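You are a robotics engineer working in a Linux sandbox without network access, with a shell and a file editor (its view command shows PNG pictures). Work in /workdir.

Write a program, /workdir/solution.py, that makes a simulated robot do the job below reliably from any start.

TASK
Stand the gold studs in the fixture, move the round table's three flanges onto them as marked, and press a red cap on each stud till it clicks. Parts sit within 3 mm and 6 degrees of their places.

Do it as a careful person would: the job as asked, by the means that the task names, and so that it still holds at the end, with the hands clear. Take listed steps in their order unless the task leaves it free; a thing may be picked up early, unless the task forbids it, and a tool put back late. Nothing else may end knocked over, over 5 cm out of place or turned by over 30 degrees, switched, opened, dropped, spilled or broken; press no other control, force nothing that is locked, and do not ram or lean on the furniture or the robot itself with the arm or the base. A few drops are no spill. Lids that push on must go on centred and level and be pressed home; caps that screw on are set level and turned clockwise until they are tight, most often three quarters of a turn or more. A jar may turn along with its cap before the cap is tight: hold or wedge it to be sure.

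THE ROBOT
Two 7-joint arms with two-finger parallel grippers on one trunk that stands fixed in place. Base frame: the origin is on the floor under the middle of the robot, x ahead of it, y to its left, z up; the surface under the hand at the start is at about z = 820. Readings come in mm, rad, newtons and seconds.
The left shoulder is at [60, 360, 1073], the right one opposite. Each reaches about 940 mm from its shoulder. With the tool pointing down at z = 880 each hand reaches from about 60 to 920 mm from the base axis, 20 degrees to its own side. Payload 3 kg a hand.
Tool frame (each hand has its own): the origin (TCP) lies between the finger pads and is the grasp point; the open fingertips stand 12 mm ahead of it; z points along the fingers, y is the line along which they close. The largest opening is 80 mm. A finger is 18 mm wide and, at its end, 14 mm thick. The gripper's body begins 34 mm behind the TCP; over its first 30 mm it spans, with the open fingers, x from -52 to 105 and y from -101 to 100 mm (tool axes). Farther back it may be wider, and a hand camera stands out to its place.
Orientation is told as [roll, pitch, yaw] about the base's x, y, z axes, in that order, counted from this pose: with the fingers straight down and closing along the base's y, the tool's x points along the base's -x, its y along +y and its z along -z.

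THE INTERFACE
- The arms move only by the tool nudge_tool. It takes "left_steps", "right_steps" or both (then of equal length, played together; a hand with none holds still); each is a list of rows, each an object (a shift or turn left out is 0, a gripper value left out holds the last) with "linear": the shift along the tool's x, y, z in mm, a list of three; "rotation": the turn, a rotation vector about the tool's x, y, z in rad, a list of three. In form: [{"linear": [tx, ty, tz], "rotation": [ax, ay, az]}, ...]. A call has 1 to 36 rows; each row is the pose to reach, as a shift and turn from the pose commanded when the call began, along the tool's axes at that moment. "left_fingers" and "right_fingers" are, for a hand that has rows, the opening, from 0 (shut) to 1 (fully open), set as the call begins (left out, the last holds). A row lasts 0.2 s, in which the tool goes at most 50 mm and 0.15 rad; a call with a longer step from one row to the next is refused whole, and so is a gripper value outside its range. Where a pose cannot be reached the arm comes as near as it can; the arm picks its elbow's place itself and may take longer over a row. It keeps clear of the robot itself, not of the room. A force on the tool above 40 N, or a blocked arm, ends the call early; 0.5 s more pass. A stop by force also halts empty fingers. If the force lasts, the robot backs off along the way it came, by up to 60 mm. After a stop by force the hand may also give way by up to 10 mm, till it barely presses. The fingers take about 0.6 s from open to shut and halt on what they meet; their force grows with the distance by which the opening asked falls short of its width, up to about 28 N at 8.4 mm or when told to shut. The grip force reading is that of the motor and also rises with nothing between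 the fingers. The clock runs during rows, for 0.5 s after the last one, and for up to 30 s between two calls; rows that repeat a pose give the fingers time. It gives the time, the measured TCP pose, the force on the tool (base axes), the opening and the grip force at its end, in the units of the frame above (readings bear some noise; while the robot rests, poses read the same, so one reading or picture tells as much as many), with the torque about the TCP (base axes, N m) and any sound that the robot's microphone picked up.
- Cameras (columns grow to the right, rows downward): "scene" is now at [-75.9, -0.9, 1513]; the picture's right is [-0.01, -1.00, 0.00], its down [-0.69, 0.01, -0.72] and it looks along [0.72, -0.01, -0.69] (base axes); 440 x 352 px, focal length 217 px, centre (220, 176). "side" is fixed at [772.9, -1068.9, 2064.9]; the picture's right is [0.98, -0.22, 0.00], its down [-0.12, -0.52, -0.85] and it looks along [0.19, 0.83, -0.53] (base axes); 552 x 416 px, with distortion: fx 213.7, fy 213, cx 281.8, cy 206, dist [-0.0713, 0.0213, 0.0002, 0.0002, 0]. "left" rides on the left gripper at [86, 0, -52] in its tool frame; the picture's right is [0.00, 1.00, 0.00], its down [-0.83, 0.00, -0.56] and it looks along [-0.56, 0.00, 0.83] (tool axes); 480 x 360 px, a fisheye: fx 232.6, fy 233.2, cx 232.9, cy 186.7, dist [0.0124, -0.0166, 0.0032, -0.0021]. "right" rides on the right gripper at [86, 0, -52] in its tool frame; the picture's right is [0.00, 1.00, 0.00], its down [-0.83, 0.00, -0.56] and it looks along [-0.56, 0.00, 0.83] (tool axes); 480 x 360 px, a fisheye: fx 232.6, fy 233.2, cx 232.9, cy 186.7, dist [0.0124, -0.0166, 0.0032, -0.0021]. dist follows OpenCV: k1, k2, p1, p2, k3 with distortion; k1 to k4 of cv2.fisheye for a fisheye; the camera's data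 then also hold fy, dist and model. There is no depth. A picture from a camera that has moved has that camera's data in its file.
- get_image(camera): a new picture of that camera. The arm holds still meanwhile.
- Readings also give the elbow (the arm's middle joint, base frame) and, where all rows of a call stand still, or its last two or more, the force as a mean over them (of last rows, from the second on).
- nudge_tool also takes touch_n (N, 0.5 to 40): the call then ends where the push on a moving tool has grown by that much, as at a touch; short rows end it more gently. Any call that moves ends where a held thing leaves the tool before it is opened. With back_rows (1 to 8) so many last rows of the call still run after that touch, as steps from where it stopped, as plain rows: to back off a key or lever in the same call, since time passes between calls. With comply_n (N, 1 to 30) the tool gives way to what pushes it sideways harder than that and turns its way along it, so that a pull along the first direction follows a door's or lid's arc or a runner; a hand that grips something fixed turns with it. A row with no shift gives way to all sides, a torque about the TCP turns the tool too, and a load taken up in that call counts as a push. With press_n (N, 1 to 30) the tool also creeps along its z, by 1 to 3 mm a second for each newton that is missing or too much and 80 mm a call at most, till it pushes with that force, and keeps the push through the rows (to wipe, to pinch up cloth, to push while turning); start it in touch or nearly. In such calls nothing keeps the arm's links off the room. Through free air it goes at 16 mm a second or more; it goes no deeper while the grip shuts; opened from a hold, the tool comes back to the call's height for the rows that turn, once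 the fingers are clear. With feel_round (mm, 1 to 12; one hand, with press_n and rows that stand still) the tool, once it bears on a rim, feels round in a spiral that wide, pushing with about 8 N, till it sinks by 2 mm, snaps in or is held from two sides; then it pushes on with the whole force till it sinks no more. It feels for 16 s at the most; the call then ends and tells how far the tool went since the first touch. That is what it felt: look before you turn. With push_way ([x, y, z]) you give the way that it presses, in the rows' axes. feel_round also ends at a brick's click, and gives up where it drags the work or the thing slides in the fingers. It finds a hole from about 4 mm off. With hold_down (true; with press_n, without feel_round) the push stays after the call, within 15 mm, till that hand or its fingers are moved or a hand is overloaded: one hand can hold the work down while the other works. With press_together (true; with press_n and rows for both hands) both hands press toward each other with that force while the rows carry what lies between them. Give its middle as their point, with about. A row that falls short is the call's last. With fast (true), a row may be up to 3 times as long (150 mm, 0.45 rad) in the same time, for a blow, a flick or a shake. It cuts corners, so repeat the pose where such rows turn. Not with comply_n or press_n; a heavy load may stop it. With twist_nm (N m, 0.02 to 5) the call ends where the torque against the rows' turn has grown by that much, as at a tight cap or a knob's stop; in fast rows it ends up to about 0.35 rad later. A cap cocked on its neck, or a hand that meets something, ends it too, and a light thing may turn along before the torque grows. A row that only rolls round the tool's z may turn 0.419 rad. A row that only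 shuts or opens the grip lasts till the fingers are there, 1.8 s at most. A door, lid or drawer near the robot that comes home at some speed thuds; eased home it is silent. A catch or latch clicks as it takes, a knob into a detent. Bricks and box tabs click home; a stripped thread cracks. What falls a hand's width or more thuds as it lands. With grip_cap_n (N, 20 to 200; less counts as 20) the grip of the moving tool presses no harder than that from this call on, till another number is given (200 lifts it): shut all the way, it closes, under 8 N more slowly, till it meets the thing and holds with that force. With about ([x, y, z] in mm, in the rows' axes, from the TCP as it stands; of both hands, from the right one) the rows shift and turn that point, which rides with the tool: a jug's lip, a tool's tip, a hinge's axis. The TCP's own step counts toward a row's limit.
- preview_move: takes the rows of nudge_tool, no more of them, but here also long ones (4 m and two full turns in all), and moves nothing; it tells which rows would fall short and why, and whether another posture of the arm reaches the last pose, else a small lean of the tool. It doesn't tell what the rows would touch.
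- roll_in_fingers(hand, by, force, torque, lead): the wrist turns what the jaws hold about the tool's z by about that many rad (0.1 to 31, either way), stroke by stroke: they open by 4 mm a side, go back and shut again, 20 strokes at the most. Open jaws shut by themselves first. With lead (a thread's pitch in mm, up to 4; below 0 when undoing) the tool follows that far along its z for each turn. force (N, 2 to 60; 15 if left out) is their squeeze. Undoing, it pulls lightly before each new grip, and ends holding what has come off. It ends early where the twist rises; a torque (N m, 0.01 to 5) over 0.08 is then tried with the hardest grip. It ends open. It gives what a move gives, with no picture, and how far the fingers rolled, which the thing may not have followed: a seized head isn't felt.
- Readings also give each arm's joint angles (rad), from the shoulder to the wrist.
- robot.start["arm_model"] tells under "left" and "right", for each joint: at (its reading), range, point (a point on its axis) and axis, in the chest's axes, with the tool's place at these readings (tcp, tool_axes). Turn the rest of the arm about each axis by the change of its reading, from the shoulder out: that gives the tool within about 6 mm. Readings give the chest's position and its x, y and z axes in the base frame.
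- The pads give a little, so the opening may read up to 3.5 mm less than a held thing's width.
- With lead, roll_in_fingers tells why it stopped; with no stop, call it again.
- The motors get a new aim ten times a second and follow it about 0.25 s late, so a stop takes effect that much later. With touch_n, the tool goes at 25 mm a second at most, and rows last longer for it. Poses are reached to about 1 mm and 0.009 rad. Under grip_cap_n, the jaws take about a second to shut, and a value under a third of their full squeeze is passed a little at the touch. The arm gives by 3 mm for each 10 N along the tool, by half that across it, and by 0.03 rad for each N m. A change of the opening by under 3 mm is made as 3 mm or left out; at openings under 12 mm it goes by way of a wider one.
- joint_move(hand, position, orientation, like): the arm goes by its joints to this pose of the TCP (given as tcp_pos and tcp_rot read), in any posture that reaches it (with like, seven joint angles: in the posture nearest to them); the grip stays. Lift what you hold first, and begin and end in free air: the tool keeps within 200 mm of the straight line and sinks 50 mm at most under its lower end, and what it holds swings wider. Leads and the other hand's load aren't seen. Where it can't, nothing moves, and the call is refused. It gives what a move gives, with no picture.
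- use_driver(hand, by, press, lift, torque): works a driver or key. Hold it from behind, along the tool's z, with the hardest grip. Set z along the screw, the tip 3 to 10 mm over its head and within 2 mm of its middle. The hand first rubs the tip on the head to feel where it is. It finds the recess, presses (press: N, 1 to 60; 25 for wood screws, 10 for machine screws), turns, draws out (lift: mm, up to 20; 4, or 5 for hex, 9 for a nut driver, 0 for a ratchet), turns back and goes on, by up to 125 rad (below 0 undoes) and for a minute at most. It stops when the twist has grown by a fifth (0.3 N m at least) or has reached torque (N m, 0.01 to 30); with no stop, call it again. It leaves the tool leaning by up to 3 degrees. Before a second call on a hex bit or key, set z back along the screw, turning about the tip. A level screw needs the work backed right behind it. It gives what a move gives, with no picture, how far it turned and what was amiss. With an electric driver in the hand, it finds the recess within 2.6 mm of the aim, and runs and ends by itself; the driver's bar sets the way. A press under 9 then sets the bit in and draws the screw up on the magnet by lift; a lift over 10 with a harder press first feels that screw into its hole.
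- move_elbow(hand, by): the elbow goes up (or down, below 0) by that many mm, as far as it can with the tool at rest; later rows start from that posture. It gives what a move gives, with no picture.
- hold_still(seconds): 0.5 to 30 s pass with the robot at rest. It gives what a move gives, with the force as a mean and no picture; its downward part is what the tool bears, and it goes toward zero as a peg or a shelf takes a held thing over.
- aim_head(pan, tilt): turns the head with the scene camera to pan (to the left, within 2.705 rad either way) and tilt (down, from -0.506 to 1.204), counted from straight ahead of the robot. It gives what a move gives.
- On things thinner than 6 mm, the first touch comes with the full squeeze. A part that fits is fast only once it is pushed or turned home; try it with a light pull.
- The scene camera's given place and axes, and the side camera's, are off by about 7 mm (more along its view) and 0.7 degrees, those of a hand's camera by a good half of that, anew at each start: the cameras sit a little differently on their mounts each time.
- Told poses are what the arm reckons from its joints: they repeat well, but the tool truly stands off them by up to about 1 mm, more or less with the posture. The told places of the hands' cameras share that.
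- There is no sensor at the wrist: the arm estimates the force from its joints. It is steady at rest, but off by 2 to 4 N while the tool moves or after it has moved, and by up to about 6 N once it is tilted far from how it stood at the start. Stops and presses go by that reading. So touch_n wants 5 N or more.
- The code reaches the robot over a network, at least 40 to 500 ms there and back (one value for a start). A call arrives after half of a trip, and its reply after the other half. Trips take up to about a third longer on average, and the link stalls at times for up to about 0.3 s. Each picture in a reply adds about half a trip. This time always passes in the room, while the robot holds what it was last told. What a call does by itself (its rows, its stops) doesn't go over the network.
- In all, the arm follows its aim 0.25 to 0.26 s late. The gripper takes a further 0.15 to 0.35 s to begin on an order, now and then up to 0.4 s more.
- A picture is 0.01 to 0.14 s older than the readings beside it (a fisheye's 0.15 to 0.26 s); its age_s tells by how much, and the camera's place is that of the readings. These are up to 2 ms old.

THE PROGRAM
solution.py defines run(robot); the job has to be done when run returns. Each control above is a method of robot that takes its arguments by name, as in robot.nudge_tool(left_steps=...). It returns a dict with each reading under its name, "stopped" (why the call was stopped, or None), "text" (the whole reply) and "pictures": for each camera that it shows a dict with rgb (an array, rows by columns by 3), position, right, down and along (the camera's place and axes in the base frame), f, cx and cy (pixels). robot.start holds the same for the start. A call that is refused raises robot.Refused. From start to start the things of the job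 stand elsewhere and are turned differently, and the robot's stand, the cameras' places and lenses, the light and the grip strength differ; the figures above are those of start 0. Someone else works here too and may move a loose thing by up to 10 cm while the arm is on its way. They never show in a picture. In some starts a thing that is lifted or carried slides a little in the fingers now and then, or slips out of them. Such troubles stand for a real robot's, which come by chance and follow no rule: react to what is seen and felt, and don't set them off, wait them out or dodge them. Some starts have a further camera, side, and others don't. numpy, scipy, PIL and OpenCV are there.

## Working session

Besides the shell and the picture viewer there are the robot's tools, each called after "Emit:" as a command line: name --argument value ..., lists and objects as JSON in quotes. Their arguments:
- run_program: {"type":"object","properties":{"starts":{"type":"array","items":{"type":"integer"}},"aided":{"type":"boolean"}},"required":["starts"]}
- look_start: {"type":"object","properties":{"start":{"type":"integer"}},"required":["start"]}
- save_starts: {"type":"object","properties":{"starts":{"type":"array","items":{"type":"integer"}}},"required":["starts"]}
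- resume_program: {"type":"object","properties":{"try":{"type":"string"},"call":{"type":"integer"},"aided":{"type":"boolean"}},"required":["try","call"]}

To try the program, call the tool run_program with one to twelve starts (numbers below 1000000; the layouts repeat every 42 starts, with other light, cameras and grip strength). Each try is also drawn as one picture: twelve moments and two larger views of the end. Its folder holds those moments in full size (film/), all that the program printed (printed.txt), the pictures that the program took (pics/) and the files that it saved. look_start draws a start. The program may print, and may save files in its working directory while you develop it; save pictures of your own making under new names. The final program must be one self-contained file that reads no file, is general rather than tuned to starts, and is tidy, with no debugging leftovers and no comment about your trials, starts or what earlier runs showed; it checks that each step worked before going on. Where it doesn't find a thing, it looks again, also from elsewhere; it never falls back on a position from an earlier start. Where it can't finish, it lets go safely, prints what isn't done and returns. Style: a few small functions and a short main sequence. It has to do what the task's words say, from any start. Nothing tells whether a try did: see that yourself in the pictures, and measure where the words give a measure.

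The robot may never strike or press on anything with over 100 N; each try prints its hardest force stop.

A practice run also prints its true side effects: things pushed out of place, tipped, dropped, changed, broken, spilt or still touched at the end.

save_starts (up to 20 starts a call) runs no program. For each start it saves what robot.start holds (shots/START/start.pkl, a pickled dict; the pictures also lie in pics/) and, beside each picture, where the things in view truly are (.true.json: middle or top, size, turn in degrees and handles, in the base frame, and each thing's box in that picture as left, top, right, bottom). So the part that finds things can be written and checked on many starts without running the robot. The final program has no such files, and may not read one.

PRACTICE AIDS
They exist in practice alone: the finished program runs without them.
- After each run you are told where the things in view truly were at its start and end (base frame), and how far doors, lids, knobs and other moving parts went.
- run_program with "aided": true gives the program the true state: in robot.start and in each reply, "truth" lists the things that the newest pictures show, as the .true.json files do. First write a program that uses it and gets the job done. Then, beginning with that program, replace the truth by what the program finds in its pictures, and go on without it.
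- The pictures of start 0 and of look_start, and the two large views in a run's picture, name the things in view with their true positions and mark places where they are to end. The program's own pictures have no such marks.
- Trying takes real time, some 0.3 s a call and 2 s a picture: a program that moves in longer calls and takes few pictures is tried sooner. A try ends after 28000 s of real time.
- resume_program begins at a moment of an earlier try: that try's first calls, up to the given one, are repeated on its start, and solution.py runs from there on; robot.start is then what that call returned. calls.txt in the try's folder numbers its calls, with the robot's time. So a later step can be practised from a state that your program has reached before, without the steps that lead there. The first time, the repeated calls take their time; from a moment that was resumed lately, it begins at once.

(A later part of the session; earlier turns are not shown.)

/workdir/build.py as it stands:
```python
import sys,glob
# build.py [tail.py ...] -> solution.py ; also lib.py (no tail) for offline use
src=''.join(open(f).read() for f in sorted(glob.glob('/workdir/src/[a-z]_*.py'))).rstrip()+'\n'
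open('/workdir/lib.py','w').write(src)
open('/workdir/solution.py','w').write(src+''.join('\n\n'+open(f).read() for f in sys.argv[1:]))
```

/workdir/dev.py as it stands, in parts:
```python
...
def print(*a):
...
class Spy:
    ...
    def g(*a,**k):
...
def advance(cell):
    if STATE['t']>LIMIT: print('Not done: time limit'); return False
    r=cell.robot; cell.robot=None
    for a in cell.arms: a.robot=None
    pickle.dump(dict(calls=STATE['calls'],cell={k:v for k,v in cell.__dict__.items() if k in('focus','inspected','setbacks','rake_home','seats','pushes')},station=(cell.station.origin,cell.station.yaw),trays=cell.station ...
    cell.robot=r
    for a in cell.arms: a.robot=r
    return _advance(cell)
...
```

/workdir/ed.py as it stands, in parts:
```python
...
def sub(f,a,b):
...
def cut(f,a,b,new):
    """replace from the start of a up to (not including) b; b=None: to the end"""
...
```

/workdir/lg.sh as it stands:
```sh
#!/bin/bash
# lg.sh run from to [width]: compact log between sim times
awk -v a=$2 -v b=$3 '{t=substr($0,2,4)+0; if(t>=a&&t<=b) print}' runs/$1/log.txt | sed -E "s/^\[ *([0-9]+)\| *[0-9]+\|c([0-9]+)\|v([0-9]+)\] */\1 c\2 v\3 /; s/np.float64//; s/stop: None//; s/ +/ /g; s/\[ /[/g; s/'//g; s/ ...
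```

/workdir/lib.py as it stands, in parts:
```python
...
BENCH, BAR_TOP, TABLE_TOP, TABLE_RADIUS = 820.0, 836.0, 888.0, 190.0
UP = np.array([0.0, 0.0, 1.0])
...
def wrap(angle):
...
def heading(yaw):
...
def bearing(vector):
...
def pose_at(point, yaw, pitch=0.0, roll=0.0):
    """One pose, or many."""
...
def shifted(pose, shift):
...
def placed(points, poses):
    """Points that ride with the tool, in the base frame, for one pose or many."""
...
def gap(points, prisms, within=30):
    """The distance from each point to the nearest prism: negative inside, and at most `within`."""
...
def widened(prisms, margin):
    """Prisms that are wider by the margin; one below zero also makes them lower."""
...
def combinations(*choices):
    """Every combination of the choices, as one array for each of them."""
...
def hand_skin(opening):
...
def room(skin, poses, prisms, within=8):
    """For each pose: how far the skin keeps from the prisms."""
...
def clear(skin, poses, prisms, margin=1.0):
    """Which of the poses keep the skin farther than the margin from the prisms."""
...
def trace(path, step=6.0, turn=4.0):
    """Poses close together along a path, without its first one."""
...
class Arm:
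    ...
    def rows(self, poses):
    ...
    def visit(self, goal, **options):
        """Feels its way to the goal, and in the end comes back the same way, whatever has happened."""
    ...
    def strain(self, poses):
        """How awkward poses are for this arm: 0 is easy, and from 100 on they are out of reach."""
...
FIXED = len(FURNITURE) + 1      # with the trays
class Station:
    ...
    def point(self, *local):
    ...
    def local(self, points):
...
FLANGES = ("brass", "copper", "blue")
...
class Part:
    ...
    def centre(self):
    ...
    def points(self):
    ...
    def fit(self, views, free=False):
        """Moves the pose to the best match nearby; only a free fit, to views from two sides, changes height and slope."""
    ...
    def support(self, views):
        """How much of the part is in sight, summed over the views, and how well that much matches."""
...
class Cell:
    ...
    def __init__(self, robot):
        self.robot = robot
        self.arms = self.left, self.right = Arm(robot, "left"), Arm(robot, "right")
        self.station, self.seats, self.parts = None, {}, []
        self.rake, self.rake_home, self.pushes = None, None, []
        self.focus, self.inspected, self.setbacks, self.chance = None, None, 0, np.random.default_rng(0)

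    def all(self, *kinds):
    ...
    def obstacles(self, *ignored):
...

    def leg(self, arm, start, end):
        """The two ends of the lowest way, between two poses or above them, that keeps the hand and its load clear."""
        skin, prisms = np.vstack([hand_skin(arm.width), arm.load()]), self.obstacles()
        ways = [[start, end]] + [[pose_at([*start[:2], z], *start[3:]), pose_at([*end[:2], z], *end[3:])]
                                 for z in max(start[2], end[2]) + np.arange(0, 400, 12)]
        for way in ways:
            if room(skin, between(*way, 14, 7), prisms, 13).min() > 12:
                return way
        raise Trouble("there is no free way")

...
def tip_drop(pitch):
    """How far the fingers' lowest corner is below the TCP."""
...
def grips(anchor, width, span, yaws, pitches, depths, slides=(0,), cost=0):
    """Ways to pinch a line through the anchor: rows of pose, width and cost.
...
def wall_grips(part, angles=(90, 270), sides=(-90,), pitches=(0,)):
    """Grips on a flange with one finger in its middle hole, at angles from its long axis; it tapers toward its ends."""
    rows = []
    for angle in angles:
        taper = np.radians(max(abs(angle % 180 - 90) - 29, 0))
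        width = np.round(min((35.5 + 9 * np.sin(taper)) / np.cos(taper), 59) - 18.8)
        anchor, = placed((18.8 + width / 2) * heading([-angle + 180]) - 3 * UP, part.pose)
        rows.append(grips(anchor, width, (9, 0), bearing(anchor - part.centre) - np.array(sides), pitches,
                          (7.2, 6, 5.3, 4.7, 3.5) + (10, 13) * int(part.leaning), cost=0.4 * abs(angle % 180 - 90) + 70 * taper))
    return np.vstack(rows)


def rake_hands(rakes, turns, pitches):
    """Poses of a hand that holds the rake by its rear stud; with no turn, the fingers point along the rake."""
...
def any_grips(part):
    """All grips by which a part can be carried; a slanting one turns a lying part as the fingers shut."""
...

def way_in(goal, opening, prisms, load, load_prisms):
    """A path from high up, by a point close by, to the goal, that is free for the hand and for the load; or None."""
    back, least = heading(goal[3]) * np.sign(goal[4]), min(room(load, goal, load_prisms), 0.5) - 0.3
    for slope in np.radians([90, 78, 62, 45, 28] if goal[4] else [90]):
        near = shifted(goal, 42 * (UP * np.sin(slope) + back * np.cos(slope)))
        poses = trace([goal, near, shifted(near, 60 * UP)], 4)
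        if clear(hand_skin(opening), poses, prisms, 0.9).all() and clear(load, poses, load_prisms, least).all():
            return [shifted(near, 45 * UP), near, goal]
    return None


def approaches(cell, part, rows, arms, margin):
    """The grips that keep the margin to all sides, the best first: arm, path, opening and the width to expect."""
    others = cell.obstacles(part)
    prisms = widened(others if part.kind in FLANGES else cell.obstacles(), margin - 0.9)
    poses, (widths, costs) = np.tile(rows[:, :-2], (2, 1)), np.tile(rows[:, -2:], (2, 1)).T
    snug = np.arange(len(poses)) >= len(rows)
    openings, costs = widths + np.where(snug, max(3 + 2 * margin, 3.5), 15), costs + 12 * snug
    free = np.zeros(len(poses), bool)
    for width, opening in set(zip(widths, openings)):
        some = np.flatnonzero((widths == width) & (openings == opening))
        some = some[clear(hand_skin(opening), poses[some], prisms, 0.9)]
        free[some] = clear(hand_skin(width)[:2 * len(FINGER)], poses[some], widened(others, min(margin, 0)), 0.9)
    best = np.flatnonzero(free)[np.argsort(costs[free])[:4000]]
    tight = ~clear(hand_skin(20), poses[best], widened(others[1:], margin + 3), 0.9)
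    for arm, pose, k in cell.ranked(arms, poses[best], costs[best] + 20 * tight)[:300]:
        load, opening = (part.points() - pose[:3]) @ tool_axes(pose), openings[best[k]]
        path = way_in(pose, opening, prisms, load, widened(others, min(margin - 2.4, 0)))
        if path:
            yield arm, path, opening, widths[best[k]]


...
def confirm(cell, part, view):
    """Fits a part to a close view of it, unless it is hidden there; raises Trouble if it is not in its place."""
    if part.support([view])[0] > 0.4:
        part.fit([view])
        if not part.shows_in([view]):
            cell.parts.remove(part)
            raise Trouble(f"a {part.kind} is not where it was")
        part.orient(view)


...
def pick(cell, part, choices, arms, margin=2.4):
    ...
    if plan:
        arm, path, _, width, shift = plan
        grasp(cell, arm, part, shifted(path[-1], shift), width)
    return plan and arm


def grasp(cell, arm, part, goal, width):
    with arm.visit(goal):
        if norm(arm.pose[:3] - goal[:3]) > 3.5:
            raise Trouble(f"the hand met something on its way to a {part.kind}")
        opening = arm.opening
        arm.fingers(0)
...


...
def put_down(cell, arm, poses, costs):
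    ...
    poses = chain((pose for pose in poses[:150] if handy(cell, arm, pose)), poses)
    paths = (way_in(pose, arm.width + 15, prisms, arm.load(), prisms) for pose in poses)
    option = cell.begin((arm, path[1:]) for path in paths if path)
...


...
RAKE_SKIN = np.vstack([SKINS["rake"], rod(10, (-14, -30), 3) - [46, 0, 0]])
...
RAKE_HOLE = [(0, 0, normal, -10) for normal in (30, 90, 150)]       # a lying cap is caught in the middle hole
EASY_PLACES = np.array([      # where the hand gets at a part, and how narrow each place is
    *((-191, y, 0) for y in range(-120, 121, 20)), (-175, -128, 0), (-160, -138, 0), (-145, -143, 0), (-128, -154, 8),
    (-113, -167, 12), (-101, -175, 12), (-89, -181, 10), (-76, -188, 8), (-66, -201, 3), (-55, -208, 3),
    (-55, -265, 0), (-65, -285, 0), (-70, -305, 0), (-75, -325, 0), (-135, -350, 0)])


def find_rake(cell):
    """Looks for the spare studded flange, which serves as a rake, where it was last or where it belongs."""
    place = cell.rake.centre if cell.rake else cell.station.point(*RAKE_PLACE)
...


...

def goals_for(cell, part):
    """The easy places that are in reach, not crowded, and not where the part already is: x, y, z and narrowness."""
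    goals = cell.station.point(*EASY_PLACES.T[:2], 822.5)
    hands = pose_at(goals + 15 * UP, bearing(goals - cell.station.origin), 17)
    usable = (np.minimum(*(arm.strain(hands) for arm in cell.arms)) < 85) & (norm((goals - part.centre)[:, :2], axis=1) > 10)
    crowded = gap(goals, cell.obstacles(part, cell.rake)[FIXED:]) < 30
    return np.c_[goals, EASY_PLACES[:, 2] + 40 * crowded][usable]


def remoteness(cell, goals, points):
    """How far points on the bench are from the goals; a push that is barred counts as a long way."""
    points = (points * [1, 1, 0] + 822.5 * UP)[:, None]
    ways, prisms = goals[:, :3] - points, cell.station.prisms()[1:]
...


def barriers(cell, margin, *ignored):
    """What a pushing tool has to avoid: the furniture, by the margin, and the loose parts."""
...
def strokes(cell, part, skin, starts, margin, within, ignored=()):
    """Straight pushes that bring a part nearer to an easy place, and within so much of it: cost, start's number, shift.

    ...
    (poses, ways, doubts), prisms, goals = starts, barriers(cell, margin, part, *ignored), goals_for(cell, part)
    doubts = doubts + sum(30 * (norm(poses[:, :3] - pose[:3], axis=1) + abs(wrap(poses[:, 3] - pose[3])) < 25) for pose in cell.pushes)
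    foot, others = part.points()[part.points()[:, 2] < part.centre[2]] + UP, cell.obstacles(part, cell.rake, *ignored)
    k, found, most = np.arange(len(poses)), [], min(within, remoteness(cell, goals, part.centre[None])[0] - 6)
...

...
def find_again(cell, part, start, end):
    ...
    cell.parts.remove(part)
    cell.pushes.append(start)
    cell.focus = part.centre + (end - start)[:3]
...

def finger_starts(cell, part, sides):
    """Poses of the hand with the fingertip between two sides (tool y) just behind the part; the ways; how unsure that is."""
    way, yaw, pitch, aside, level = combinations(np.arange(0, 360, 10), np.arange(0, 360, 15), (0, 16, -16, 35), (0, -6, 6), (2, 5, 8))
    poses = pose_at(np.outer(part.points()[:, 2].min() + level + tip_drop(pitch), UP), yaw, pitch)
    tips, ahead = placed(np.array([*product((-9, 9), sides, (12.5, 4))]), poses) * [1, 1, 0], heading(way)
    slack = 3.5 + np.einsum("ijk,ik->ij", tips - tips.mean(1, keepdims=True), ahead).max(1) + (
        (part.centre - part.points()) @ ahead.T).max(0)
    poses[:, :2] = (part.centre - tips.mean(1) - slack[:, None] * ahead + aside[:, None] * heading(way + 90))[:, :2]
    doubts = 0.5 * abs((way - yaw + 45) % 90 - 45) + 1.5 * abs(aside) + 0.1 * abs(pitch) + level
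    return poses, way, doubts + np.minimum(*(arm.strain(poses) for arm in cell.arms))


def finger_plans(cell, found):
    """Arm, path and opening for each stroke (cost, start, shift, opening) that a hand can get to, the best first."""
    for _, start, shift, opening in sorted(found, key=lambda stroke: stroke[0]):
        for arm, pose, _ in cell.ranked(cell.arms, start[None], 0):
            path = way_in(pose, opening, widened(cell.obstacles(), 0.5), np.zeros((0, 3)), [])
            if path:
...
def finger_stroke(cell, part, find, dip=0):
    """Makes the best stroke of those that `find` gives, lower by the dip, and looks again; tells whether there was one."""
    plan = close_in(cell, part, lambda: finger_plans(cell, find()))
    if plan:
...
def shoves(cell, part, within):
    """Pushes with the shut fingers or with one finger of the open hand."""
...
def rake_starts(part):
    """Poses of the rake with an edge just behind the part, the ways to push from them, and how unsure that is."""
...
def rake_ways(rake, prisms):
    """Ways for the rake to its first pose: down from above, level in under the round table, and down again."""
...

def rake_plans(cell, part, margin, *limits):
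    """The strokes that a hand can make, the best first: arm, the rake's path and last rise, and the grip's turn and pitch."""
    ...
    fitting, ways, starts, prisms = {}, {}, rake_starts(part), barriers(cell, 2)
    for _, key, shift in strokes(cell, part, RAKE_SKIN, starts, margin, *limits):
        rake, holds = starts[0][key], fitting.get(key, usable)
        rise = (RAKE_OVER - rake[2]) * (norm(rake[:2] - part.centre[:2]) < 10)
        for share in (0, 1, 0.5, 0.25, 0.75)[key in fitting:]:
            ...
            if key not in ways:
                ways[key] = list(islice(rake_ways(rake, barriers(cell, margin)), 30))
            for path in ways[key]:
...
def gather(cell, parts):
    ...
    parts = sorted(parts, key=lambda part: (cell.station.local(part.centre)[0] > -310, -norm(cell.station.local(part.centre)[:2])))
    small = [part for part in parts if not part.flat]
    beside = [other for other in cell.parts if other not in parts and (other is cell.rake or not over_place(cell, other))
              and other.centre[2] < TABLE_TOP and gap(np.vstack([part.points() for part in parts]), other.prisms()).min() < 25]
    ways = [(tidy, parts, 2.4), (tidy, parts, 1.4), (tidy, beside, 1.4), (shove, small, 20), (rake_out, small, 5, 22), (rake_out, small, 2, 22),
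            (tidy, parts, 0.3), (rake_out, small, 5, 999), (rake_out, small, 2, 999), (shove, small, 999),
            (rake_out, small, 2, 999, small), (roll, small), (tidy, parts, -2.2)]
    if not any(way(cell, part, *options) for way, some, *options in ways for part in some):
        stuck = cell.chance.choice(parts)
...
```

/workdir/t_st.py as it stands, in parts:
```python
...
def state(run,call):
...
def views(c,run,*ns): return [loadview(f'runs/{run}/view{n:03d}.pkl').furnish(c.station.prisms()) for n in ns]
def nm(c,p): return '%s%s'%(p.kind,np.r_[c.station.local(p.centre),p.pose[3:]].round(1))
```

```bash
cd /workdir; cat > t_x.py <<'E'
from t_st import *
import time
for call in (503,545,586):
    c=state('035_start175',call)
    p=min(c.all('stud'),key=lambda p:norm(c.station.local(p.centre)[:2])); print(nm(c,p), 'rem',remoteness(c,goals_for(c,p),p.centre[None]))
    if call==503: print(c.station.local(goals_for(c,p)[:,:3])[:,:2].round().tolist())
    starts=rake_starts(p)
    for margin in (5,2):
        S=strokes(c,p,RAKE_SKIN,starts,margin,999); cost={(k,round(norm(sh))):co for co,k,sh in S}
        print(' margin',margin,len(S)); seen=set()
        t=time.time()
        for arm,path,rise,turn,pitch in islice(rake_plans(c,p,margin,999),200):
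            sh=(path[-1]-path[-2])[:2]
            k=np.argmin(norm(starts[0]-path[-2],axis=1)+abs(wrap(starts[1]-bearing(sh))))
            if k in seen: continue
            seen.add(k)
            print('  plan',arm.side,c.station.local(path[-2,:3]).round(),path[-2,3]%360,sh.round(),'doubt',starts[2][k],'cost %.0f'%cost.get((k,round(norm(sh))),-1),turn,pitch,'strain %.0f'%arm.strain(rake_hands(path,turn,pitch)).max())
            if len(seen)>5: break
E
time python t_x.py; python t_pt.py 035_start175 -60,-140,838 2>&1 | tail -3; cat t_pt.py
```

```text
stud[-431.   -59.   838.5  179.7    0.     0. ] rem [389.99]
[[-191.0, -120.0], [-191.0, -100.0], [-191.0, -80.0], [-191.0, -60.0], [-191.0, -40.0], [-191.0, -20.0], [-191.0, 0.0], [-191.0, 20.0], [-191.0, 40.0], [-191.0, 60.0], [-175.0, -128.0], [-160.0, -138.0], [-145.0, -143.0], [-128.0, -154.0], [-113.0, -167.0], [-101.0, -175.0], [-89.0, -181.0], [-76.0, -188.0], [-66.0, -201.0]]
 margin 5 17416
  plan left [-476.  -39.  828.] 119.0 [144.   0.] doubt 0.0 cost 273 -30 18 strain 8
  plan left [-476.  -39.  828.] 299.0 [144.   0.] doubt 0.0 cost 273 -105 35 strain 0
  plan left [-472.  -31.  828.] 289.0 [142. -25.] doubt 0.0 cost 275 -75 35 strain 0
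  plan right [-472.  -31.  828.] 109.0 [142. -25.] doubt 0.0 cost 275 150 0 strain 0
  plan left [-479.  -47.  828.] 129.0 [142.  25.] doubt 0.0 cost 275 30 18 strain 0
  plan left [-479.  -47.  828.] 309.0 [142.  25.] doubt 0.0 cost 275 -120 35 strain 0
 margin 2 17418
  plan left [-476.  -39.  828.] 119.0 [144.   0.] doubt 0.0 cost 273 -30 18 strain 8
  plan left [-476.  -39.  828.] 299.0 [144.   0.] doubt 0.0 cost 273 -105 35 strain 0
  plan right [-472.  -31.  828.] 109.0 [142. -25.] doubt 0.0 cost 275 150 0 strain 0
  plan left [-472.  -31.  828.] 289.0 [142. -25.] doubt 0.0 cost 275 -75 35 strain 0
  plan left [-479.  -47.  828.] 309.0 [142.  25.] doubt 0.0 cost 275 -120 35 strain 0
  plan left [-479.  -47.  828.] 129.0 [142.  25.] doubt 0.0 cost 275 30 18 strain 0
stud[ -68.7 -123.9  838.5    0.     0.     0. ] rem [122.87]
 margin 5 3794
  plan left [-126. -113.  834.] 11.0 [ 31. -37.] doubt 28.0 cost 125 -150 0 strain 0
  plan left [-126. -115.  834.] 13.0 [ 16. -28.] doubt 34.0 cost 126 -150 0 strain 0
  plan right [-129.  -95.  834.] 344.0 [ 16. -45.] doubt 52.0 cost 132 45 35 strain 20
  plan left [-135. -117.  828.] 4.0 [ 21. -25.] doubt 34.0 cost 135 -150 0 strain 0
  plan left [-127. -126.  834.] 23.0 [ 18. -21.] doubt 34.0 cost 135 -150 0 strain 0
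  plan left [-122. -129.  834.] 33.0 [ 18. -15.] doubt 27.0 cost 136 45 0 strain 0
 margin 2 4938
  plan left [-124. -106.  834.] 3.0 [ 16. -45.] doubt 34.0 cost 109 30 18 strain 0
  plan left [-125. -107.  834.] 5.0 [  7. -39.] doubt 40.0 cost 113 -150 0 strain 0
  plan left [-127. -126.  828.] 23.0 [ 18. -21.] doubt 16.0 cost 118 -150 0 strain 0
  plan left [-127. -123.  828.] 21.0 [ 25. -21.] doubt 10.0 cost 119 -150 0 strain 0
  plan left [-133. -106.  828.] 354.0 [ 24. -42.] doubt 34.0 cost 121 45 18 strain 0
  plan left [-127. -128.  828.] 25.0 [ 10. -17.] doubt 22.0 cost 123 -150 0 strain 0
stud[ -41.8 -157.2  838.5    0.     0.     0. ] rem [80.5]
 margin 5 10885
  plan left [ -83. -137.  828.] 21.0 [ 21. -18.] doubt 3.0 cost 77 30 18 strain 0
  plan left [ -92. -140.  828.] 9.0 [ 18. -15.] doubt 9.0 cost 83 45 18 strain 0
  plan left [ -87. -137.  834.] 13.0 [  8. -14.] doubt 24.0 cost 89 30 18 strain 0
  plan left [ -96. -137.  834.] 1.0 [ 10. -17.] doubt 28.0 cost 90 45 18 strain 0
  plan left [ -93. -142.  834.] 11.0 [ 8. -9.] doubt 21.0 cost 91 45 18 strain 0
  plan left [ -93. -143.  834.] 13.0 [  6. -10.] doubt 27.0 cost 93 -150 0 strain 0
 margin 2 12582
  plan left [ -83. -137.  828.] 21.0 [ 25. -21.] doubt 3.0 cost 77 30 18 strain 0
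  plan left [ -92. -140.  828.] 9.0 [ 18. -15.] doubt 9.0 cost 83 45 18 strain 0
  plan left [ -98. -141.  828.] 5.0 [  2. -12.] doubt 22.0 cost 86 30 18 strain 0
  plan left [ -96. -137.  834.] 1.0 [ 14. -24.] doubt 28.0 cost 88 45 18 strain 0
  plan left [ -87. -137.  834.] 13.0 [  8. -14.] doubt 24.0 cost 89 30 18 strain 0
  plan left [ -93. -142.  834.] 11.0 [ 8. -9.] doubt 21.0 cost 91 45 18 strain 0
# t_pt.py run x,y,z [half px] : crops of the nearest views round a station point
from t_show import *
import sys
run=sys.argv[1]; P=np.array(list(map(float,sys.argv[2].split(','))))
h=int(sys.argv[3]) if len(sys.argv)>3 else 50
cx=np.array(C[str(start_of(run)%42)] if isinstance(C,dict) else C[start_of(run)%42]); S=Station(np.r_[cx[:2],0],0); Q=S.point(*P)
L=[]
for f in sorted(glob.glob(f'runs/{run}/view*.pkl'))[16:]:
    v=loadview(f)
    if norm(v.eye-Q)>300: continue
    v.furnish(S.prisms())
    if np.isfinite(v.sample('light',Q[None]))[0] and all(unit(v.eye-Q)@unit(w.eye-Q)<0.98 for w in L): L.append(v)
L=sorted(L,key=lambda v:norm(v.eye-Q))[:8]; ims=[]
for v in L:
    u,w=v.project(Q).astype(int); u=np.clip(u,h,480-h); w=np.clip(w,h,360-h)
    ims.append(dots(v,[(Q[None],(0,0,255))],360/(2*h),(u-h,w-h,u+h,w+h),v.name[-7:-4]+' %s'%S.local(v.eye).astype(int)))
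sheet(ims,4)
real	1m39.966s
user	1m40.889s
sys	0m0.132s
```

```bash
cd /workdir; ./lg.sh 035_start170 1630 1700 250 | grep -v -E "preview|tidy" | sed -E 's/(brass|blue|cap|rake)\[[^]]*\]? ?//g' | cut -c1-210; ./lg.sh 035_start170 1866 1930 1500 | grep -v -E "preview" | sed -E 's/(brass|blue|cap|rake|stud)\[[^]]*\]? ?//g' | cut -c1-170;  python t_show.py 035_start170 182,183,184,185,186,212,213,215 60,40,420,340 1.1 4
```

```text
1630 c1109 v182 set_aside left 
1633 c1111 v182 nudge l {} @ [-239.5 51.9 948.2] F [-0.3 1.5 -2.6] w 0.0 stop: stopped in row 13 (left hand): the held thing left the tool; the comma 
1633 c1111 v182 SHORT left at [575.3 427.2 948.2 -52.7 -12.2 0. ] goal [550. 414.5 947.6 -61.4 -11.9 0. ] rows 14 from [810.4 542.6 947.6 31.5 -11.9 0. ] joints [-1.89, -0.45, 1.7, 2.32, 0.89, 0.86, -1.72] time
1633 c1111 v182 ### Setback: a copper has slipped out
1633 c1111 v182 recover 
1636 c1113 v182 look_round [553.7 410.9 840. ] 
1642 c1121 v184 review 2 lacking [] stud[-241.1 196.4 851.2 90.1 0.1] stud[-241.1 103.8 851.2 -0.3 0.1] stud[-240.8 71.4 851.6 -60.2 -0.1] stud[-240.6 -20.3 852.1 0.3 0.3] stud[-240.7 -53.4 852.1 59.9 0. ] stud
1648 c1124 v184 nudge l {f: (0.46)} @ [-214.5 89.2 902. ] F [-0.5 0.6 -2. ] w 37.0 
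1650 c1125 v184 nudge l {} @ [-214.4 88.9 859.1] F [0. 1.4 -2.1] w 37.0 stop: stopped in row 1 (left hand): the force on the tool passed its limit a 
1650 c1125 v184 ### Setback: the left hand did not get there (stopped in row 1 (left hand): the force on the tool passed its limit at 40 N (the readings are from after the stop); the commanded pose is now the m
1650 c1125 v184 recover 
1652 c1127 v184 look_round [619.5 420.9 840. ] 
1662 c1135 v186 review 2 lacking [] stud[-241.1 196.4 851.2 90.1 0.1] stud[-240.6 103.8 850.8 -0.3 0.1] stud[-240.6 71.1 852.4 -60.2 -0.1] stud[-240.4 -20.8 852.3 0.3 0.3] stud[-240.2 -54.4 850.4 59.9 0. ] stud
1668 c1140 v187 ### Setback: a copper is not where it was
1668 c1140 v187 recover 
1671 c1142 v187 look_round [618.9 420.9 840. ] 
1678 c1150 v189 review 2 lacking [] stud[-241.6 195.3 851.2 90.1 0.1] stud[-240.9 104. 850.8 -0.3 0.1] stud[-241. 71.5 852.5 -60.2 -0.1] stud[-241. -19.7 852.8 0.3 0.3] stud[-240.7 -53. 851.4 59.9 0. ] stud[-24
1688 c1153 v189 nudge l {f: (0.4)} @ [-236.6 46.8 925.8] F [-0.8 0.4 -2.9] w 32.1 
1690 c1156 v190 ### Setback: a copper is not where it was
1690 c1156 v190 recover 
1692 c1158 v190 look_round [617.6 421.8 840. ] 
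1876 c1292 v212 nudge l {f: (0.4)} @ [-235. 52. 927.1] F [-0.5 0.9 -2.8] w 31.6 
1878 c1295 v213 confirm copper[-199.5 48.8 835.4 109. -5.7 -17. ] sup 0.94 0.50 err [-4.6 3.1 2.4] tyaw 106.0 tilt 16
1878 c1295 v213 grasp left copper[-199.5 48.8 835.4 109. -5.7 -17. ] [596.6 406.3 852.8 -49.2 -6. 0. ] 17.0 
1881 c1296 v213 nudge l {touch_n: 7} @ [-218.6 33. 853.9] F [-2.6 3.4 0.1] w 31.4 
1882 c1297 v213 nudge l {f: 0.0} @ [-216.8 30.4 855.1] F [-0.2 0.1 2.8] w 0.0 
1884 c1298 v213 nudge l {f: (0.4)} @ [-219.2 31.2 853.8] F [-6.6 -0.1 -0.4] w 31.1 
1885 c1299 v213 ### Setback: the fingers missed a copper
1885 c1299 v213 recover 
1888 c1301 v213 look_round [617.4 422.1 840. ] 
1897 c1309 v215 review 2 lacking [] copper[-188.7 51.1 831.3 112.5 -6.6 -13.7] 
1897 c1309 v215 tidy copper[-188.7 51.1 831.3 112.5 -6.6 -13.7] 2.4 
1897 c1309 v215 tidy copper[-188.7 51.1 831.3 112.5 -6.6 -13.7] 1.4 
1897 c1309 v215 tidy copper[-188.7 51.1 831.3 112.5 -6.6 -13.7] 0.3 
1897 c1309 v215 tidy copper[-188.7 51.1 831.3 112.5 -6.6 -13.7] -2.2 
1906 c1312 v215 nudge l {f: (0.44)} @ [-203. 90.4 910.7] F [0.1 0.5 -3.1] w 35.0 
1908 c1315 v216 ### Setback: a copper is not where it was
1908 c1315 v216 recover 
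1911 c1317 v216 look_round [626.1 426.4 840. ] 
1917 c1325 v218 review 2 lacking [] copper[-189. 51.3 830.7 112. -5.9 -13.4]
1917 c1325 v218 tidy copper[-189. 51.3 830.7 112. -5.9 -13.4] 2.4 
1917 c1325 v218 tidy copper[-189. 51.3 830.7 112. -5.9 -13.4] 1.4 
1917 c1325 v218 tidy copper[-189. 51.3 830.7 112. -5.9 -13.4] 0.3 
1917 c1325 v218 tidy copper[-189. 51.3 830.7 112. -5.9 -13.4] -2.2 
1928 c1330 v219 ### Setback: a copper is not where it was
1928 c1330 v219 recover 
```

View /workdir/v/m1.png

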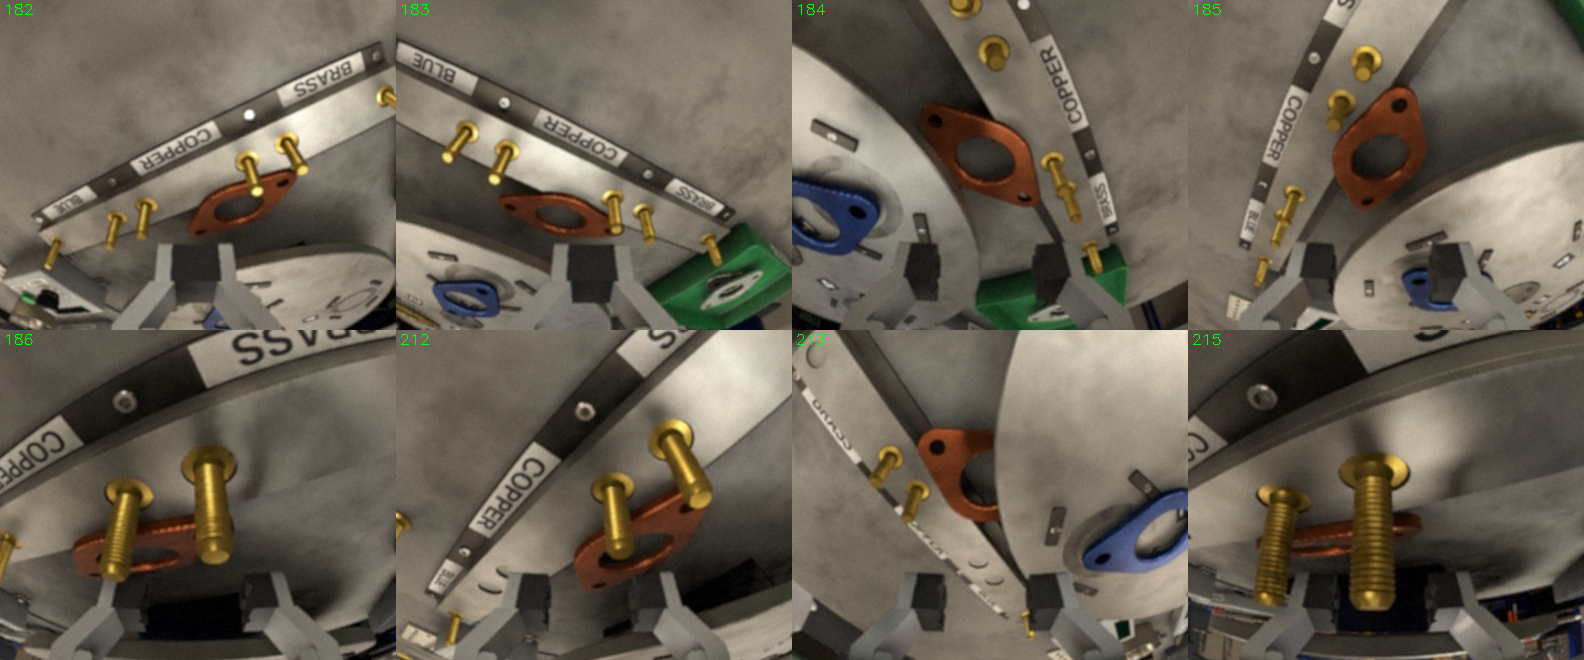

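```bash
cd /workdir; ./lg.sh 035_start170 1642 1663 1500 | sed -E 's/(brass|blue|cap|rake|stud)\[[^]]*\]? ?//g' | cut -c1-170; grep -n "^112[2-5]" runs/035_start170/calls.txt | cut -c1-600; cat > t_x.py <<'E'
from t_st import *
c=state('035_start170',1122); p=c.all('copper')[0]; print(nm(c,p))
v=views(c,'035_start170',183)[0]; print([t for t in v.truth if 'copper' in t['name']])
for m in (2.4,1.4,0.3):
    for arm,path,o,w in islice(approaches(c,p,any_grips(p),c.arms,m),3): print(m,arm.side,[np.r_[c.station.local(q[:3]),q[3:5]].round(1).tolist() for q in path],o,w)
E
python t_x.py; grep -h "passed its limit" runs/035_start1{74,91}/log.txt | cut -c1-150
```

```text
1642 c1121 v184 review 2 lacking [] copper[-195.3 45.5 831.4 103. -2.8 -16.2]
1642 c1121 v184 tidy copper[-195.3 45.5 831.4 103. -2.8 -16.2] 2.4 
1642 c1121 v184 tidy copper[-195.3 45.5 831.4 103. -2.8 -16.2] 1.4 
1642 c1121 v184 tidy copper[-195.3 45.5 831.4 103. -2.8 -16.2] 0.3 
1642 c1121 v184 tidy copper[-195.3 45.5 831.4 103. -2.8 -16.2] -2.2 
1648 c1124 v184 nudge l {f: (0.46)} @ [-214.5 89.2 902. ] F [-0.5 0.6 -2. ] w 37.0 
1650 c1125 v184 nudge l {} @ [-214.4 88.9 859.1] F [0. 1.4 -2.1] w 37.0 stop: stopped in row 1 (left hand): the force on the tool passed its limit a 
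1650 c1125 v184 ### Setback: the left hand did not get there (stopped in row 1 (left hand): the force on the tool passed its limit at 40 N (the readings are from after th
1650 c1125 v184 recover 
1652 c1127 v184 look_round [619.5 420.9 840. ] 
1662 c1135 v186 review 2 lacking [] copper[-195.9 45.5 832.2 106.2 -4.4 -15.3]
1662 c1135 v186 tidy copper[-195.9 45.5 832.2 106.2 -4.4 -15.3] 2.4 
1662 c1135 v186 tidy copper[-195.9 45.5 832.2 106.2 -4.4 -15.3] 1.4 
1662 c1135 v186 tidy copper[-195.9 45.5 832.2 106.2 -4.4 -15.3] 0.3 
1662 c1135 v186 tidy copper[-195.9 45.5 832.2 106.2 -4.4 -15.3] -2.2 
1122:1122 1644.4 s preview_move
1123:1123 1647.0 s nudge_tool
1124:1124 1648.4 s nudge_tool
1125:1125 1649.5 s nudge_tool
copper[-195.3   45.5  831.4  103.    -2.8  -16.2]
[{'name': 'copper flange', 'centre': [619.0, 420.0, 833.0], 'size': [118.0, 71.0, 6.0], 'yaw': 106.0, 'tilt': 16, 'foot_top_z': [816.0, 849.0]}]
[1592|2396|c931|v135]  nudge l {'touch_n': 6} @ [-239.3   25.1  854.4] F [ 0.4 -0.7  2.3] w 34.8 stop: stopped in row 14 (left hand): the force on the
[1686|2282|c936|v142]   nudge l {'left_fingers': 0.0} @ [  7.3 101.5 908.4] F [-1.2 -0.4  0.7] w 0.0 stop: stopped in row 1 (left hand): the force on 
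```

```bash
cd /workdir; cp -r src src_035; python - <<'E'
from ed import *
# memory of tries
sub('f','''        self.rake, self.rake_home, self.pushes = None, None, []''','''        self.rake, self.rake_home, self.tried = None, None, []''')
sub('f','''    def leg(self, arm, start, end):''','''    def repeats(self, poses):
        """How often a grip or a push has already been made from about each of the poses."""
        return sum(norm(poses[:, :3] - pose[:3], axis=1) + abs(wrap(poses[:, 3] - pose[3])) < 25 for pose in self.tried)

    def leg(self, arm, start, end):''')
sub('j','''    doubts = doubts + sum(30 * (norm(poses[:, :3] - pose[:3], axis=1) + abs(wrap(poses[:, 3] - pose[3])) < 25) for pose in cell.pushes)
''','''    doubts = doubts + 30 * cell.repeats(poses)
''')
sub('j','cell.pushes.append(start)','cell.tried.append(start)')
sub('h','''openings, costs = widths + np.where(snug, max(3 + 2 * margin, 3.5), 15), costs + 12 * snug''',
 '''openings, costs = widths + np.where(snug, max(3 + 2 * margin, 3.5), 15), costs + 12 * snug + 30 * cell.repeats(poses)''')
# deep grips on flanges
sub('h','''        rows.append(grips(anchor, width, (9, 0), bearing(anchor - part.centre) - np.array(sides), pitches,
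                          (7.2, 6, 5.3, 4.7, 3.5) + (10, 13) * int(part.leaning), cost=0.4 * abs(angle % 180 - 90) + 70 * taper))
''','''        yaws, cost = bearing(anchor - part.centre) - np.array(sides), 0.4 * abs(angle % 180 - 90) + 70 * taper
        rows.append(grips(anchor, width, (9, 0), yaws, pitches, (6, 5.3, 4.7) + (9, 12) * int(part.leaning), cost=cost))
        rows.append(grips(anchor, width, (9, 0), yaws, pitches, [3.5], cost=cost + 40))
''')
sub('h','''        arm, path, _, width, shift = plan
        grasp(cell, arm, part, shifted(path[-1], shift), width)
''','''        arm, path, _, width, shift = plan
        sink = 2.2 * (part.kind in FLANGES)       # a flange is thin, so the fingers go down to what it lies on
        grasp(cell, arm, part, shifted(path[-1], shift - sink * UP), width)
''')
sub('h','''    with arm.visit(goal):
        if norm(arm.pose[:3] - goal[:3]) > 3.5:''','''    cell.tried.append(goal)
    with arm.visit(goal, step=3.5):
        if norm(arm.pose[:3] - goal[:3]) > 3.8:''')
# ways in
cut('h','def way_in(','def approaches(','''def way_in(cell, goal, opening, prisms, load=np.zeros((0, 3)), load_prisms=()):
    """A path from high up, by a point close by, to the goal, that is free for the hand and for the load; or None."""
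    back, least, hand = heading(goal[3]) * np.sign(goal[4]), min(room(load, goal, load_prisms), 0.5) - 0.3, hand_skin(opening)
    for slope in np.radians([90, 78, 62, 45, 28] if goal[4] else [90]):
        near = shifted(goal, 42 * (UP * np.sin(slope) + back * np.cos(slope)))
        poses = trace([goal, near, shifted(near, 60 * UP)], 4)
        if (clear(hand, poses, prisms, 0.9).all() and clear(load, poses, load_prisms, least).all()
                and clear(hand, poses[10:], cell.obstacles()).all()):
            return [shifted(near, 45 * UP), near, goal]
    return None


''')
sub('h','path = way_in(pose, opening,','path = way_in(cell, pose, opening,')
sub('i','way_in(pose, arm.width + 15,','way_in(cell, pose, arm.width + 15,')
sub('j','''            path = way_in(pose, opening, widened(cell.obstacles(), 0.5), np.zeros((0, 3)), [])''',
 '''            path = way_in(cell, pose, opening, widened(cell.obstacles(part if part.flat else None), 0.5))''')
sub('j','def finger_plans(cell, found):','def finger_plans(cell, part, found):')
sub('j','finger_plans(cell, find())','finger_plans(cell, part, find())')
sub('h','''    if part.support([view])[0] > 0.4:
        part.fit([view])''','''    if part.support([view])[0] > 0.4 and not part.leaning:
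        part.fit([view])''')
sub('h','''"""Fits a part to a close view of it, unless it is hidden there; raises Trouble if it is not in its place."""''',
 '''"""Fits a part to a close view of it, unless it is hidden there or leans; raises Trouble if it is not in its place."""''')
# drag flanges
cut('j','def finger_starts(','def finger_plans(','''def finger_starts(cell, part, sides):
    """Poses of the hand with the fingertip, between two sides (tool y), just behind a part or in a flange's middle hole.

    Also gives the ways to push from them, and how unsure that is."""
    way, yaw, pitch, aside, level = combinations(range(0, 360, 10), range(0, 360, 15), (0, 16, -16, 35), (0, -6, 6), (2, 5, 8))
    floor = part.centre[2] - 6.3 if part.flat else part.points()[:, 2].min()
    poses = pose_at(np.outer(floor + level + tip_drop(pitch), UP), yaw, pitch)
    tips, ahead = placed(np.array([*product((-9, 9), sides, (12.5, 4))]), poses) * [1, 1, 0], heading(way)
    lead = np.einsum("ijk,ik->ij", tips - tips.mean(1, keepdims=True), ahead).max(1)
    slack = (3.5 + lead + ((part.centre - part.points()) @ ahead.T).max(0)) * (not part.flat)
    poses[:, :2] = (part.centre - tips.mean(1) - slack[:, None] * ahead + aside[:, None] * heading(way + 90))[:, :2]
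    doubts = 0.5 * abs((way - yaw + 45) % 90 - 45) + 1.5 * abs(aside) + 0.1 * abs(pitch) + level * (5 if part.flat else 1)
    return poses, way, doubts + np.minimum(*(arm.strain(poses) for arm in cell.arms))


''')
cut('j','EASY_PLACES = ','def find_rake(','''EASY_PLACES = np.array([      # where the hand gets at a part, and how narrow each place is
    *((-191, y, 0) for y in range(-120, 121, 20)), (-175, -128, 0), (-160, -138, 0), (-145, -143, 0), (-128, -154, 8),
    (-113, -167, 12), (-101, -175, 12), (-89, -181, 10), (-76, -188, 8), (-66, -201, 3), (-55, -208, 3), (-38, -200, 3),
    (-55, -265, 0), (-65, -285, 0), (-70, -305, 0), (-75, -325, 0), (-135, -350, 0), (-160, 140, 0), (-130, 160, 0)])
WIDE_PLACES = np.array([(-165, 165, 0), (-165, -130, 40)])      # the same for a flange


''')
cut('j','def goals_for(','def remoteness(','''def goals_for(cell, part):
    """The easy places that are in reach and not where the part already is: x, y, z, and how awkward each is."""
    x, y, narrowness = (WIDE_PLACES if part.flat else EASY_PLACES).T
    goals = cell.station.point(x, y, 822.5)
    hands = pose_at(goals + 15 * UP, bearing(goals - cell.station.origin), 17)
    strain = np.minimum(*(arm.strain(hands) for arm in cell.arms)) - 50 * part.standing
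    crowded = gap(goals, cell.obstacles(part, cell.rake)[FIXED:]) < 30
    usable = (strain < 135) & (norm((goals - part.centre)[:, :2], axis=1) > 10)
    return np.c_[goals, narrowness + 40 * crowded + 0.5 * np.maximum(strain - 85, 0)][usable]


''')
# one list of rake strokes for both margins
sub('j','def rake_plans(cell, part, margin, *limits):','def rake_plans(cell, part, *limits):')
sub('j','''    for _, key, shift in strokes(cell, part, RAKE_SKIN, starts, margin, *limits):
        rake, holds = starts[0][key], fitting.get(key, usable)
''','''    found = [(cost - 4 * margin, (number, margin), shift) for margin in (5, 2)
             for cost, number, shift in strokes(cell, part, RAKE_SKIN, starts, margin, *limits)]
    for _, key, shift in sorted(found, key=lambda stroke: stroke[0]):
        rake, holds = starts[0][key[0]], fitting.get(key, usable)
''')
sub('j','rake_ways(rake, barriers(cell, margin)), 30))','rake_ways(rake, barriers(cell, key[1])), 30))')
sub('k','''    ways = [(tidy, parts, 2.4), (tidy, parts, 1.4), (tidy, beside, 1.4), (shove, small, 20), (rake_out, small, 5, 22), (rake_out, small, 2, 22),
            (tidy, parts, 0.3), (rake_out, small, 5, 999), (rake_out, small, 2, 999), (shove, small, 999),
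            (rake_out, small, 2, 999, small), (roll, small), (tidy, parts, -2.2)]
''','''    ways = [(tidy, parts, 2.4), (tidy, parts, 1.4), (tidy, beside, 1.4), (shove, small, 20), (rake_out, small, 22),
            (tidy, parts, 0.3), (rake_out, small, 999), (shove, low, 999), (rake_out, small, 999, small), (roll, small),
            (tidy, parts, -2.2)]
''')
sub('k','''    small = [part for part in parts if not part.flat]
''','''    small, low = [part for part in parts if not part.flat], [part for part in parts if part.centre[2] < TABLE_TOP]
''')
E
sed -i "s/'seats','pushes')/'seats','tried')/" dev.py; python build.py dev.py; cat t_grasp.py; cat ed.py
```

```text
from sim0 import *
import sys
def graspable(c,p,m): return next(approaches(c,p,any_grips(p),c.arms,m),None)
def name(c,p): return '%s%s(%d,%d)'%(p.kind,'L'*int(p.lying),*c.station.local(p.centre)[:2])
for s in [int(a) for a in sys.argv[1].split(',') if a] if ',' in sys.argv[1] else range(int(sys.argv[1]),42,2):
    c=world(s); t=time.time(); out=[]; c.rake=Part('rake',pose_at([0,0,823],0)); n=0
    for p in c.all('stud','cap'):
        x,y,_=c.station.local(p.centre)
        if y<-460 or x<-240: c.parts.remove(p)
    while c.all('stud','cap') and n<9:
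        left=sorted(c.all('stud','cap'),key=lambda p:-norm(c.station.local(p.centre)[:2])); done=False
        for m in (2.4,1.4,'shove','rake5','rake2',0.3,'rake5a','rake2a','shovea','rake2i',-2.2):
            for p in left:
                if m=='roll' and not(p.kind=='cap' and p.lying): continue
                if m in('shove','shovea'):
                    t1=time.time(); o=next(finger_plans(c,shoves(c,p,999 if m[-1]=='a' else 20)),None)
                    if o:
                        d=(o[1][-1]-o[1][-2])[:3]; a=name(c,p); p.pose=shifted(p.pose,d-4*unit(d)); n+=1
                        out.append('%s %s->%s p%d o%d %.0fs'%(m,a,name(c,p)[-11:],o[1][-1][4],o[2],time.time()-t1)); done=True; break
                elif str(m)[:4]=='rake':
                    t1=time.time(); o=next(rake_plans(c,p,int(m[4]),999 if m[-1] in 'ai' else 22,left if m[-1]=='i' else ()),None)
                    if o:
                        d=o[1][-1,:3]-o[1][-2,:3]; a=name(c,p); p.pose=shifted(p.pose,d-5*unit(d)); n+=1
                        out.append('R%s %s->%s p%d %.0fs'%(m[4:]+'H'*int(o[2]>0),a,name(c,p)[-11:],o[4],time.time()-t1)); done=True; break
                elif norm(c.station.local(p.centre)[:2])>170 and graspable(c,p,m):
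                    c.parts.remove(p); done=True
                    if m<2: out.append('m%.1f %s'%(m,name(c,p)))
            if done: break
            if '-v' in sys.argv: print('  no',m,'%.0fs'%(time.time()-t),out[-1:],flush=True)
        if not done: break
    print(s,'%.0fs'%(time.time()-t),' ; '.join(out),'| LEFT' if c.all('stud','cap') else '',*[name(c,p) for p in c.all('stud','cap')],flush=True)
import glob
def sub(f,a,b):
    f=glob.glob(f'/workdir/src/{f}_*.py')[0]; s=open(f).read(); assert s.count(a)==1,(f,s.count(a),a); open(f,'w').write(s.replace(a,b))
def cut(f,a,b,new):
    """replace from the start of a up to (not including) b; b=None: to the end"""
    f=glob.glob(f'/workdir/src/{f}_*.py')[0]; s=open(f).read(); assert s.count(a)==1,(f,s.count(a),a); i=s.index(a); j=len(s) if b is None else s.index(b,i+1); open(f,'w').write(s[:i]+new+s[j:])
```

```bash
cd /workdir; python - <<'E'
from ed import *
sub('h','clear(hand, poses[10:], cell.obstacles()).all()','clear(hand, poses[poses[:, 2] > near[2] - 1], cell.obstacles()).all()')
s=open('t_grasp.py').read()
s=s.replace("'rake5','rake2',0.3,'rake5a','rake2a'","'rake5',0.3,'rake5a'").replace("finger_plans(c,shoves","finger_plans(c,p,shoves").replace("rake_plans(c,p,int(m[4]),999","rake_plans(c,p,999")
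open('t_grasp.py','w').write(s)
E
python build.py dev.py; cat > t_x.py <<'E'
from t_st import *
import time
for run,call,kind in (('035_start170',1122,'copper'),('035_start170',1410,'copper'),('035_start187',650,'blue'),('035_start187',720,'blue')):
    c=state(run,call); p=c.all(kind)[0]; print(nm(c,p))
    for m in (2.4,1.4,0.3,-2.2):
        for arm,path,o,w in islice(approaches(c,p,any_grips(p),c.arms,m),1): print('  tidy',m,arm.side,[np.r_[c.station.local(q[:3]),q[3:5]].round(1).tolist() for q in path[1:]],o,w)
    t=time.time()
    for arm,path,o in islice(finger_plans(c,p,shoves(c,p,999)),3): print('  drag',arm.side,[np.r_[c.station.local(q[:3]),q[3:5]].round(1).tolist() for q in path[2:]],o,'%.0fs'%(time.time()-t))
for run,call,kind in (('035_start170',750,'copper'),('035_start191',700,'copper'),('035_start187',630,'blue')):
    c=state(run,call); p=c.all(kind)[0]; print(nm(c,p))
    for k in range(4):
        arm,path,o,w=next(approaches(c,p,any_grips(p),c.arms,2.4)); g=path[-1]; c.tried.append(g)
        print('  ',arm.side,np.r_[c.station.local(g[:3]),g[3:5]].round(1),'corner %.1f'%(g[2]-tip_drop(g[4])),o,w,'strain %.0f'%arm.strain(g))
E
python t_x.py
```

```text
copper[-195.3   45.5  831.4  103.    -2.8  -16.2]
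  tidy -2.2 left [[-235.2, 43.7, 880.0, -39.1, -24.0], [-212.2, 24.9, 850.3, -39.1, -24.0]] 33.0 18.0
  drag left [[-202.5, 49.7, 841.6, -30.0, -16.0], [-162.4, 118.9, 841.6, -30.0, -16.0]] 0 2s
  drag left [[-185.3, 91.5, 841.6, -15.0, -16.0], [-168.8, 136.6, 841.6, -15.0, -16.0]] 80 2s
  drag left [[-202.5, 49.7, 841.6, -30.0, -16.0], [-166.4, 112.0, 841.6, -30.0, -16.0]] 0 2s
copper[-188.7   51.8  830.2  110.2   -3.8  -13.4]
  tidy 0.3 left [[-234.3, 42.2, 867.2, -25.3, -33.0], [-200.8, 26.3, 847.5, -25.3, -33.0]] 23.6 20.0
  tidy -2.2 left [[-226.1, 33.3, 871.9, -18.4, -24.0], [-198.0, 23.9, 842.2, -18.4, -24.0]] 37.0 22.0
  drag left [[-196.8, 53.4, 840.4, -15.0, -16.0], [-177.2, 163.7, 840.4, -15.0, -16.0]] 0 1s
  drag left [[-196.8, 53.4, 840.4, -15.0, -16.0], [-178.6, 155.8, 840.4, -15.0, -16.0]] 0 1s
  drag left [[-196.8, 53.4, 840.4, -15.0, -16.0], [-180.0, 147.9, 840.4, -15.0, -16.0]] 0 1s
blue[-162.1  115.2  823.    47.3    0.     0. ]
  drag left [[-170.0, 116.3, 839.2, -30.0, -16.0], [-170.0, 128.3, 839.2, -30.0, -16.0]] 0 1s
blue[-175.3  116.1  823.    49.2    0.     0. ]
  drag left [[-177.5, 116.7, 836.2, -15.0, -16.0], [-174.7, 132.5, 836.2, -15.0, -16.0]] 0 1s
  drag left [[-177.5, 116.7, 836.2, -15.0, -16.0], [-172.0, 131.8, 836.2, -15.0, -16.0]] 0 1s
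  drag left [[-177.5, 116.7, 836.2, -15.0, -16.0], [-175.4, 128.5, 836.2, -15.0, -16.0]] 0 1s
copper[ 32.5 153.4 892.4   8.    0.    0. ]
   left [ 29.6 126.2 904.8  -6.  -12. ] corner 890.7 24.8 17.0 strain 0
   left [ 19.3 177.3 904.8  29.  -12. ] corner 890.7 32.0 17.0 strain 0
   left [  19.3  177.3  904.8 -151.    12. ] corner 890.7 32.0 17.0 strain 0
   left [  48.5  131.2  905.2 -144.    17. ] corner 890.7 32.0 17.0 strain 15
copper[  0.7 127.6 891.5   0.2   0.    0. ]
   left [   4.1  100.5  904.6 -172.8   38. ] corner 889.2 32.0 17.0 strain 0
   left [  -6.   154.1  904.6 -165.8   38. ] corner 889.2 32.0 17.0 strain 2
   left [  7.2 154.1 904.6 -13.8 -33. ] corner 889.2 32.0 17.0 strain 28
   left [ -2.5 100.5 904.3  -6.8 -24. ] corner 889.2 32.0 17.0 strain 38
blue[-97.7  43.  891.8  79.2   0.    0. ]
   left [-74.5  28.7 905.   58.2  22. ] corner 890.1 32.0 17.0 strain 0
   left [ -70.9   37.9  904.5 -100.8  -24. ] corner 889.5 24.8 17.0 strain 0
   left [ -76.4   25.9  904.5 -128.8  -24. ] corner 889.5 32.0 17.0 strain 0
   left [-70.9  37.9 905.   79.2  22. ] corner 890.1 24.8 17.0 strain 0
```

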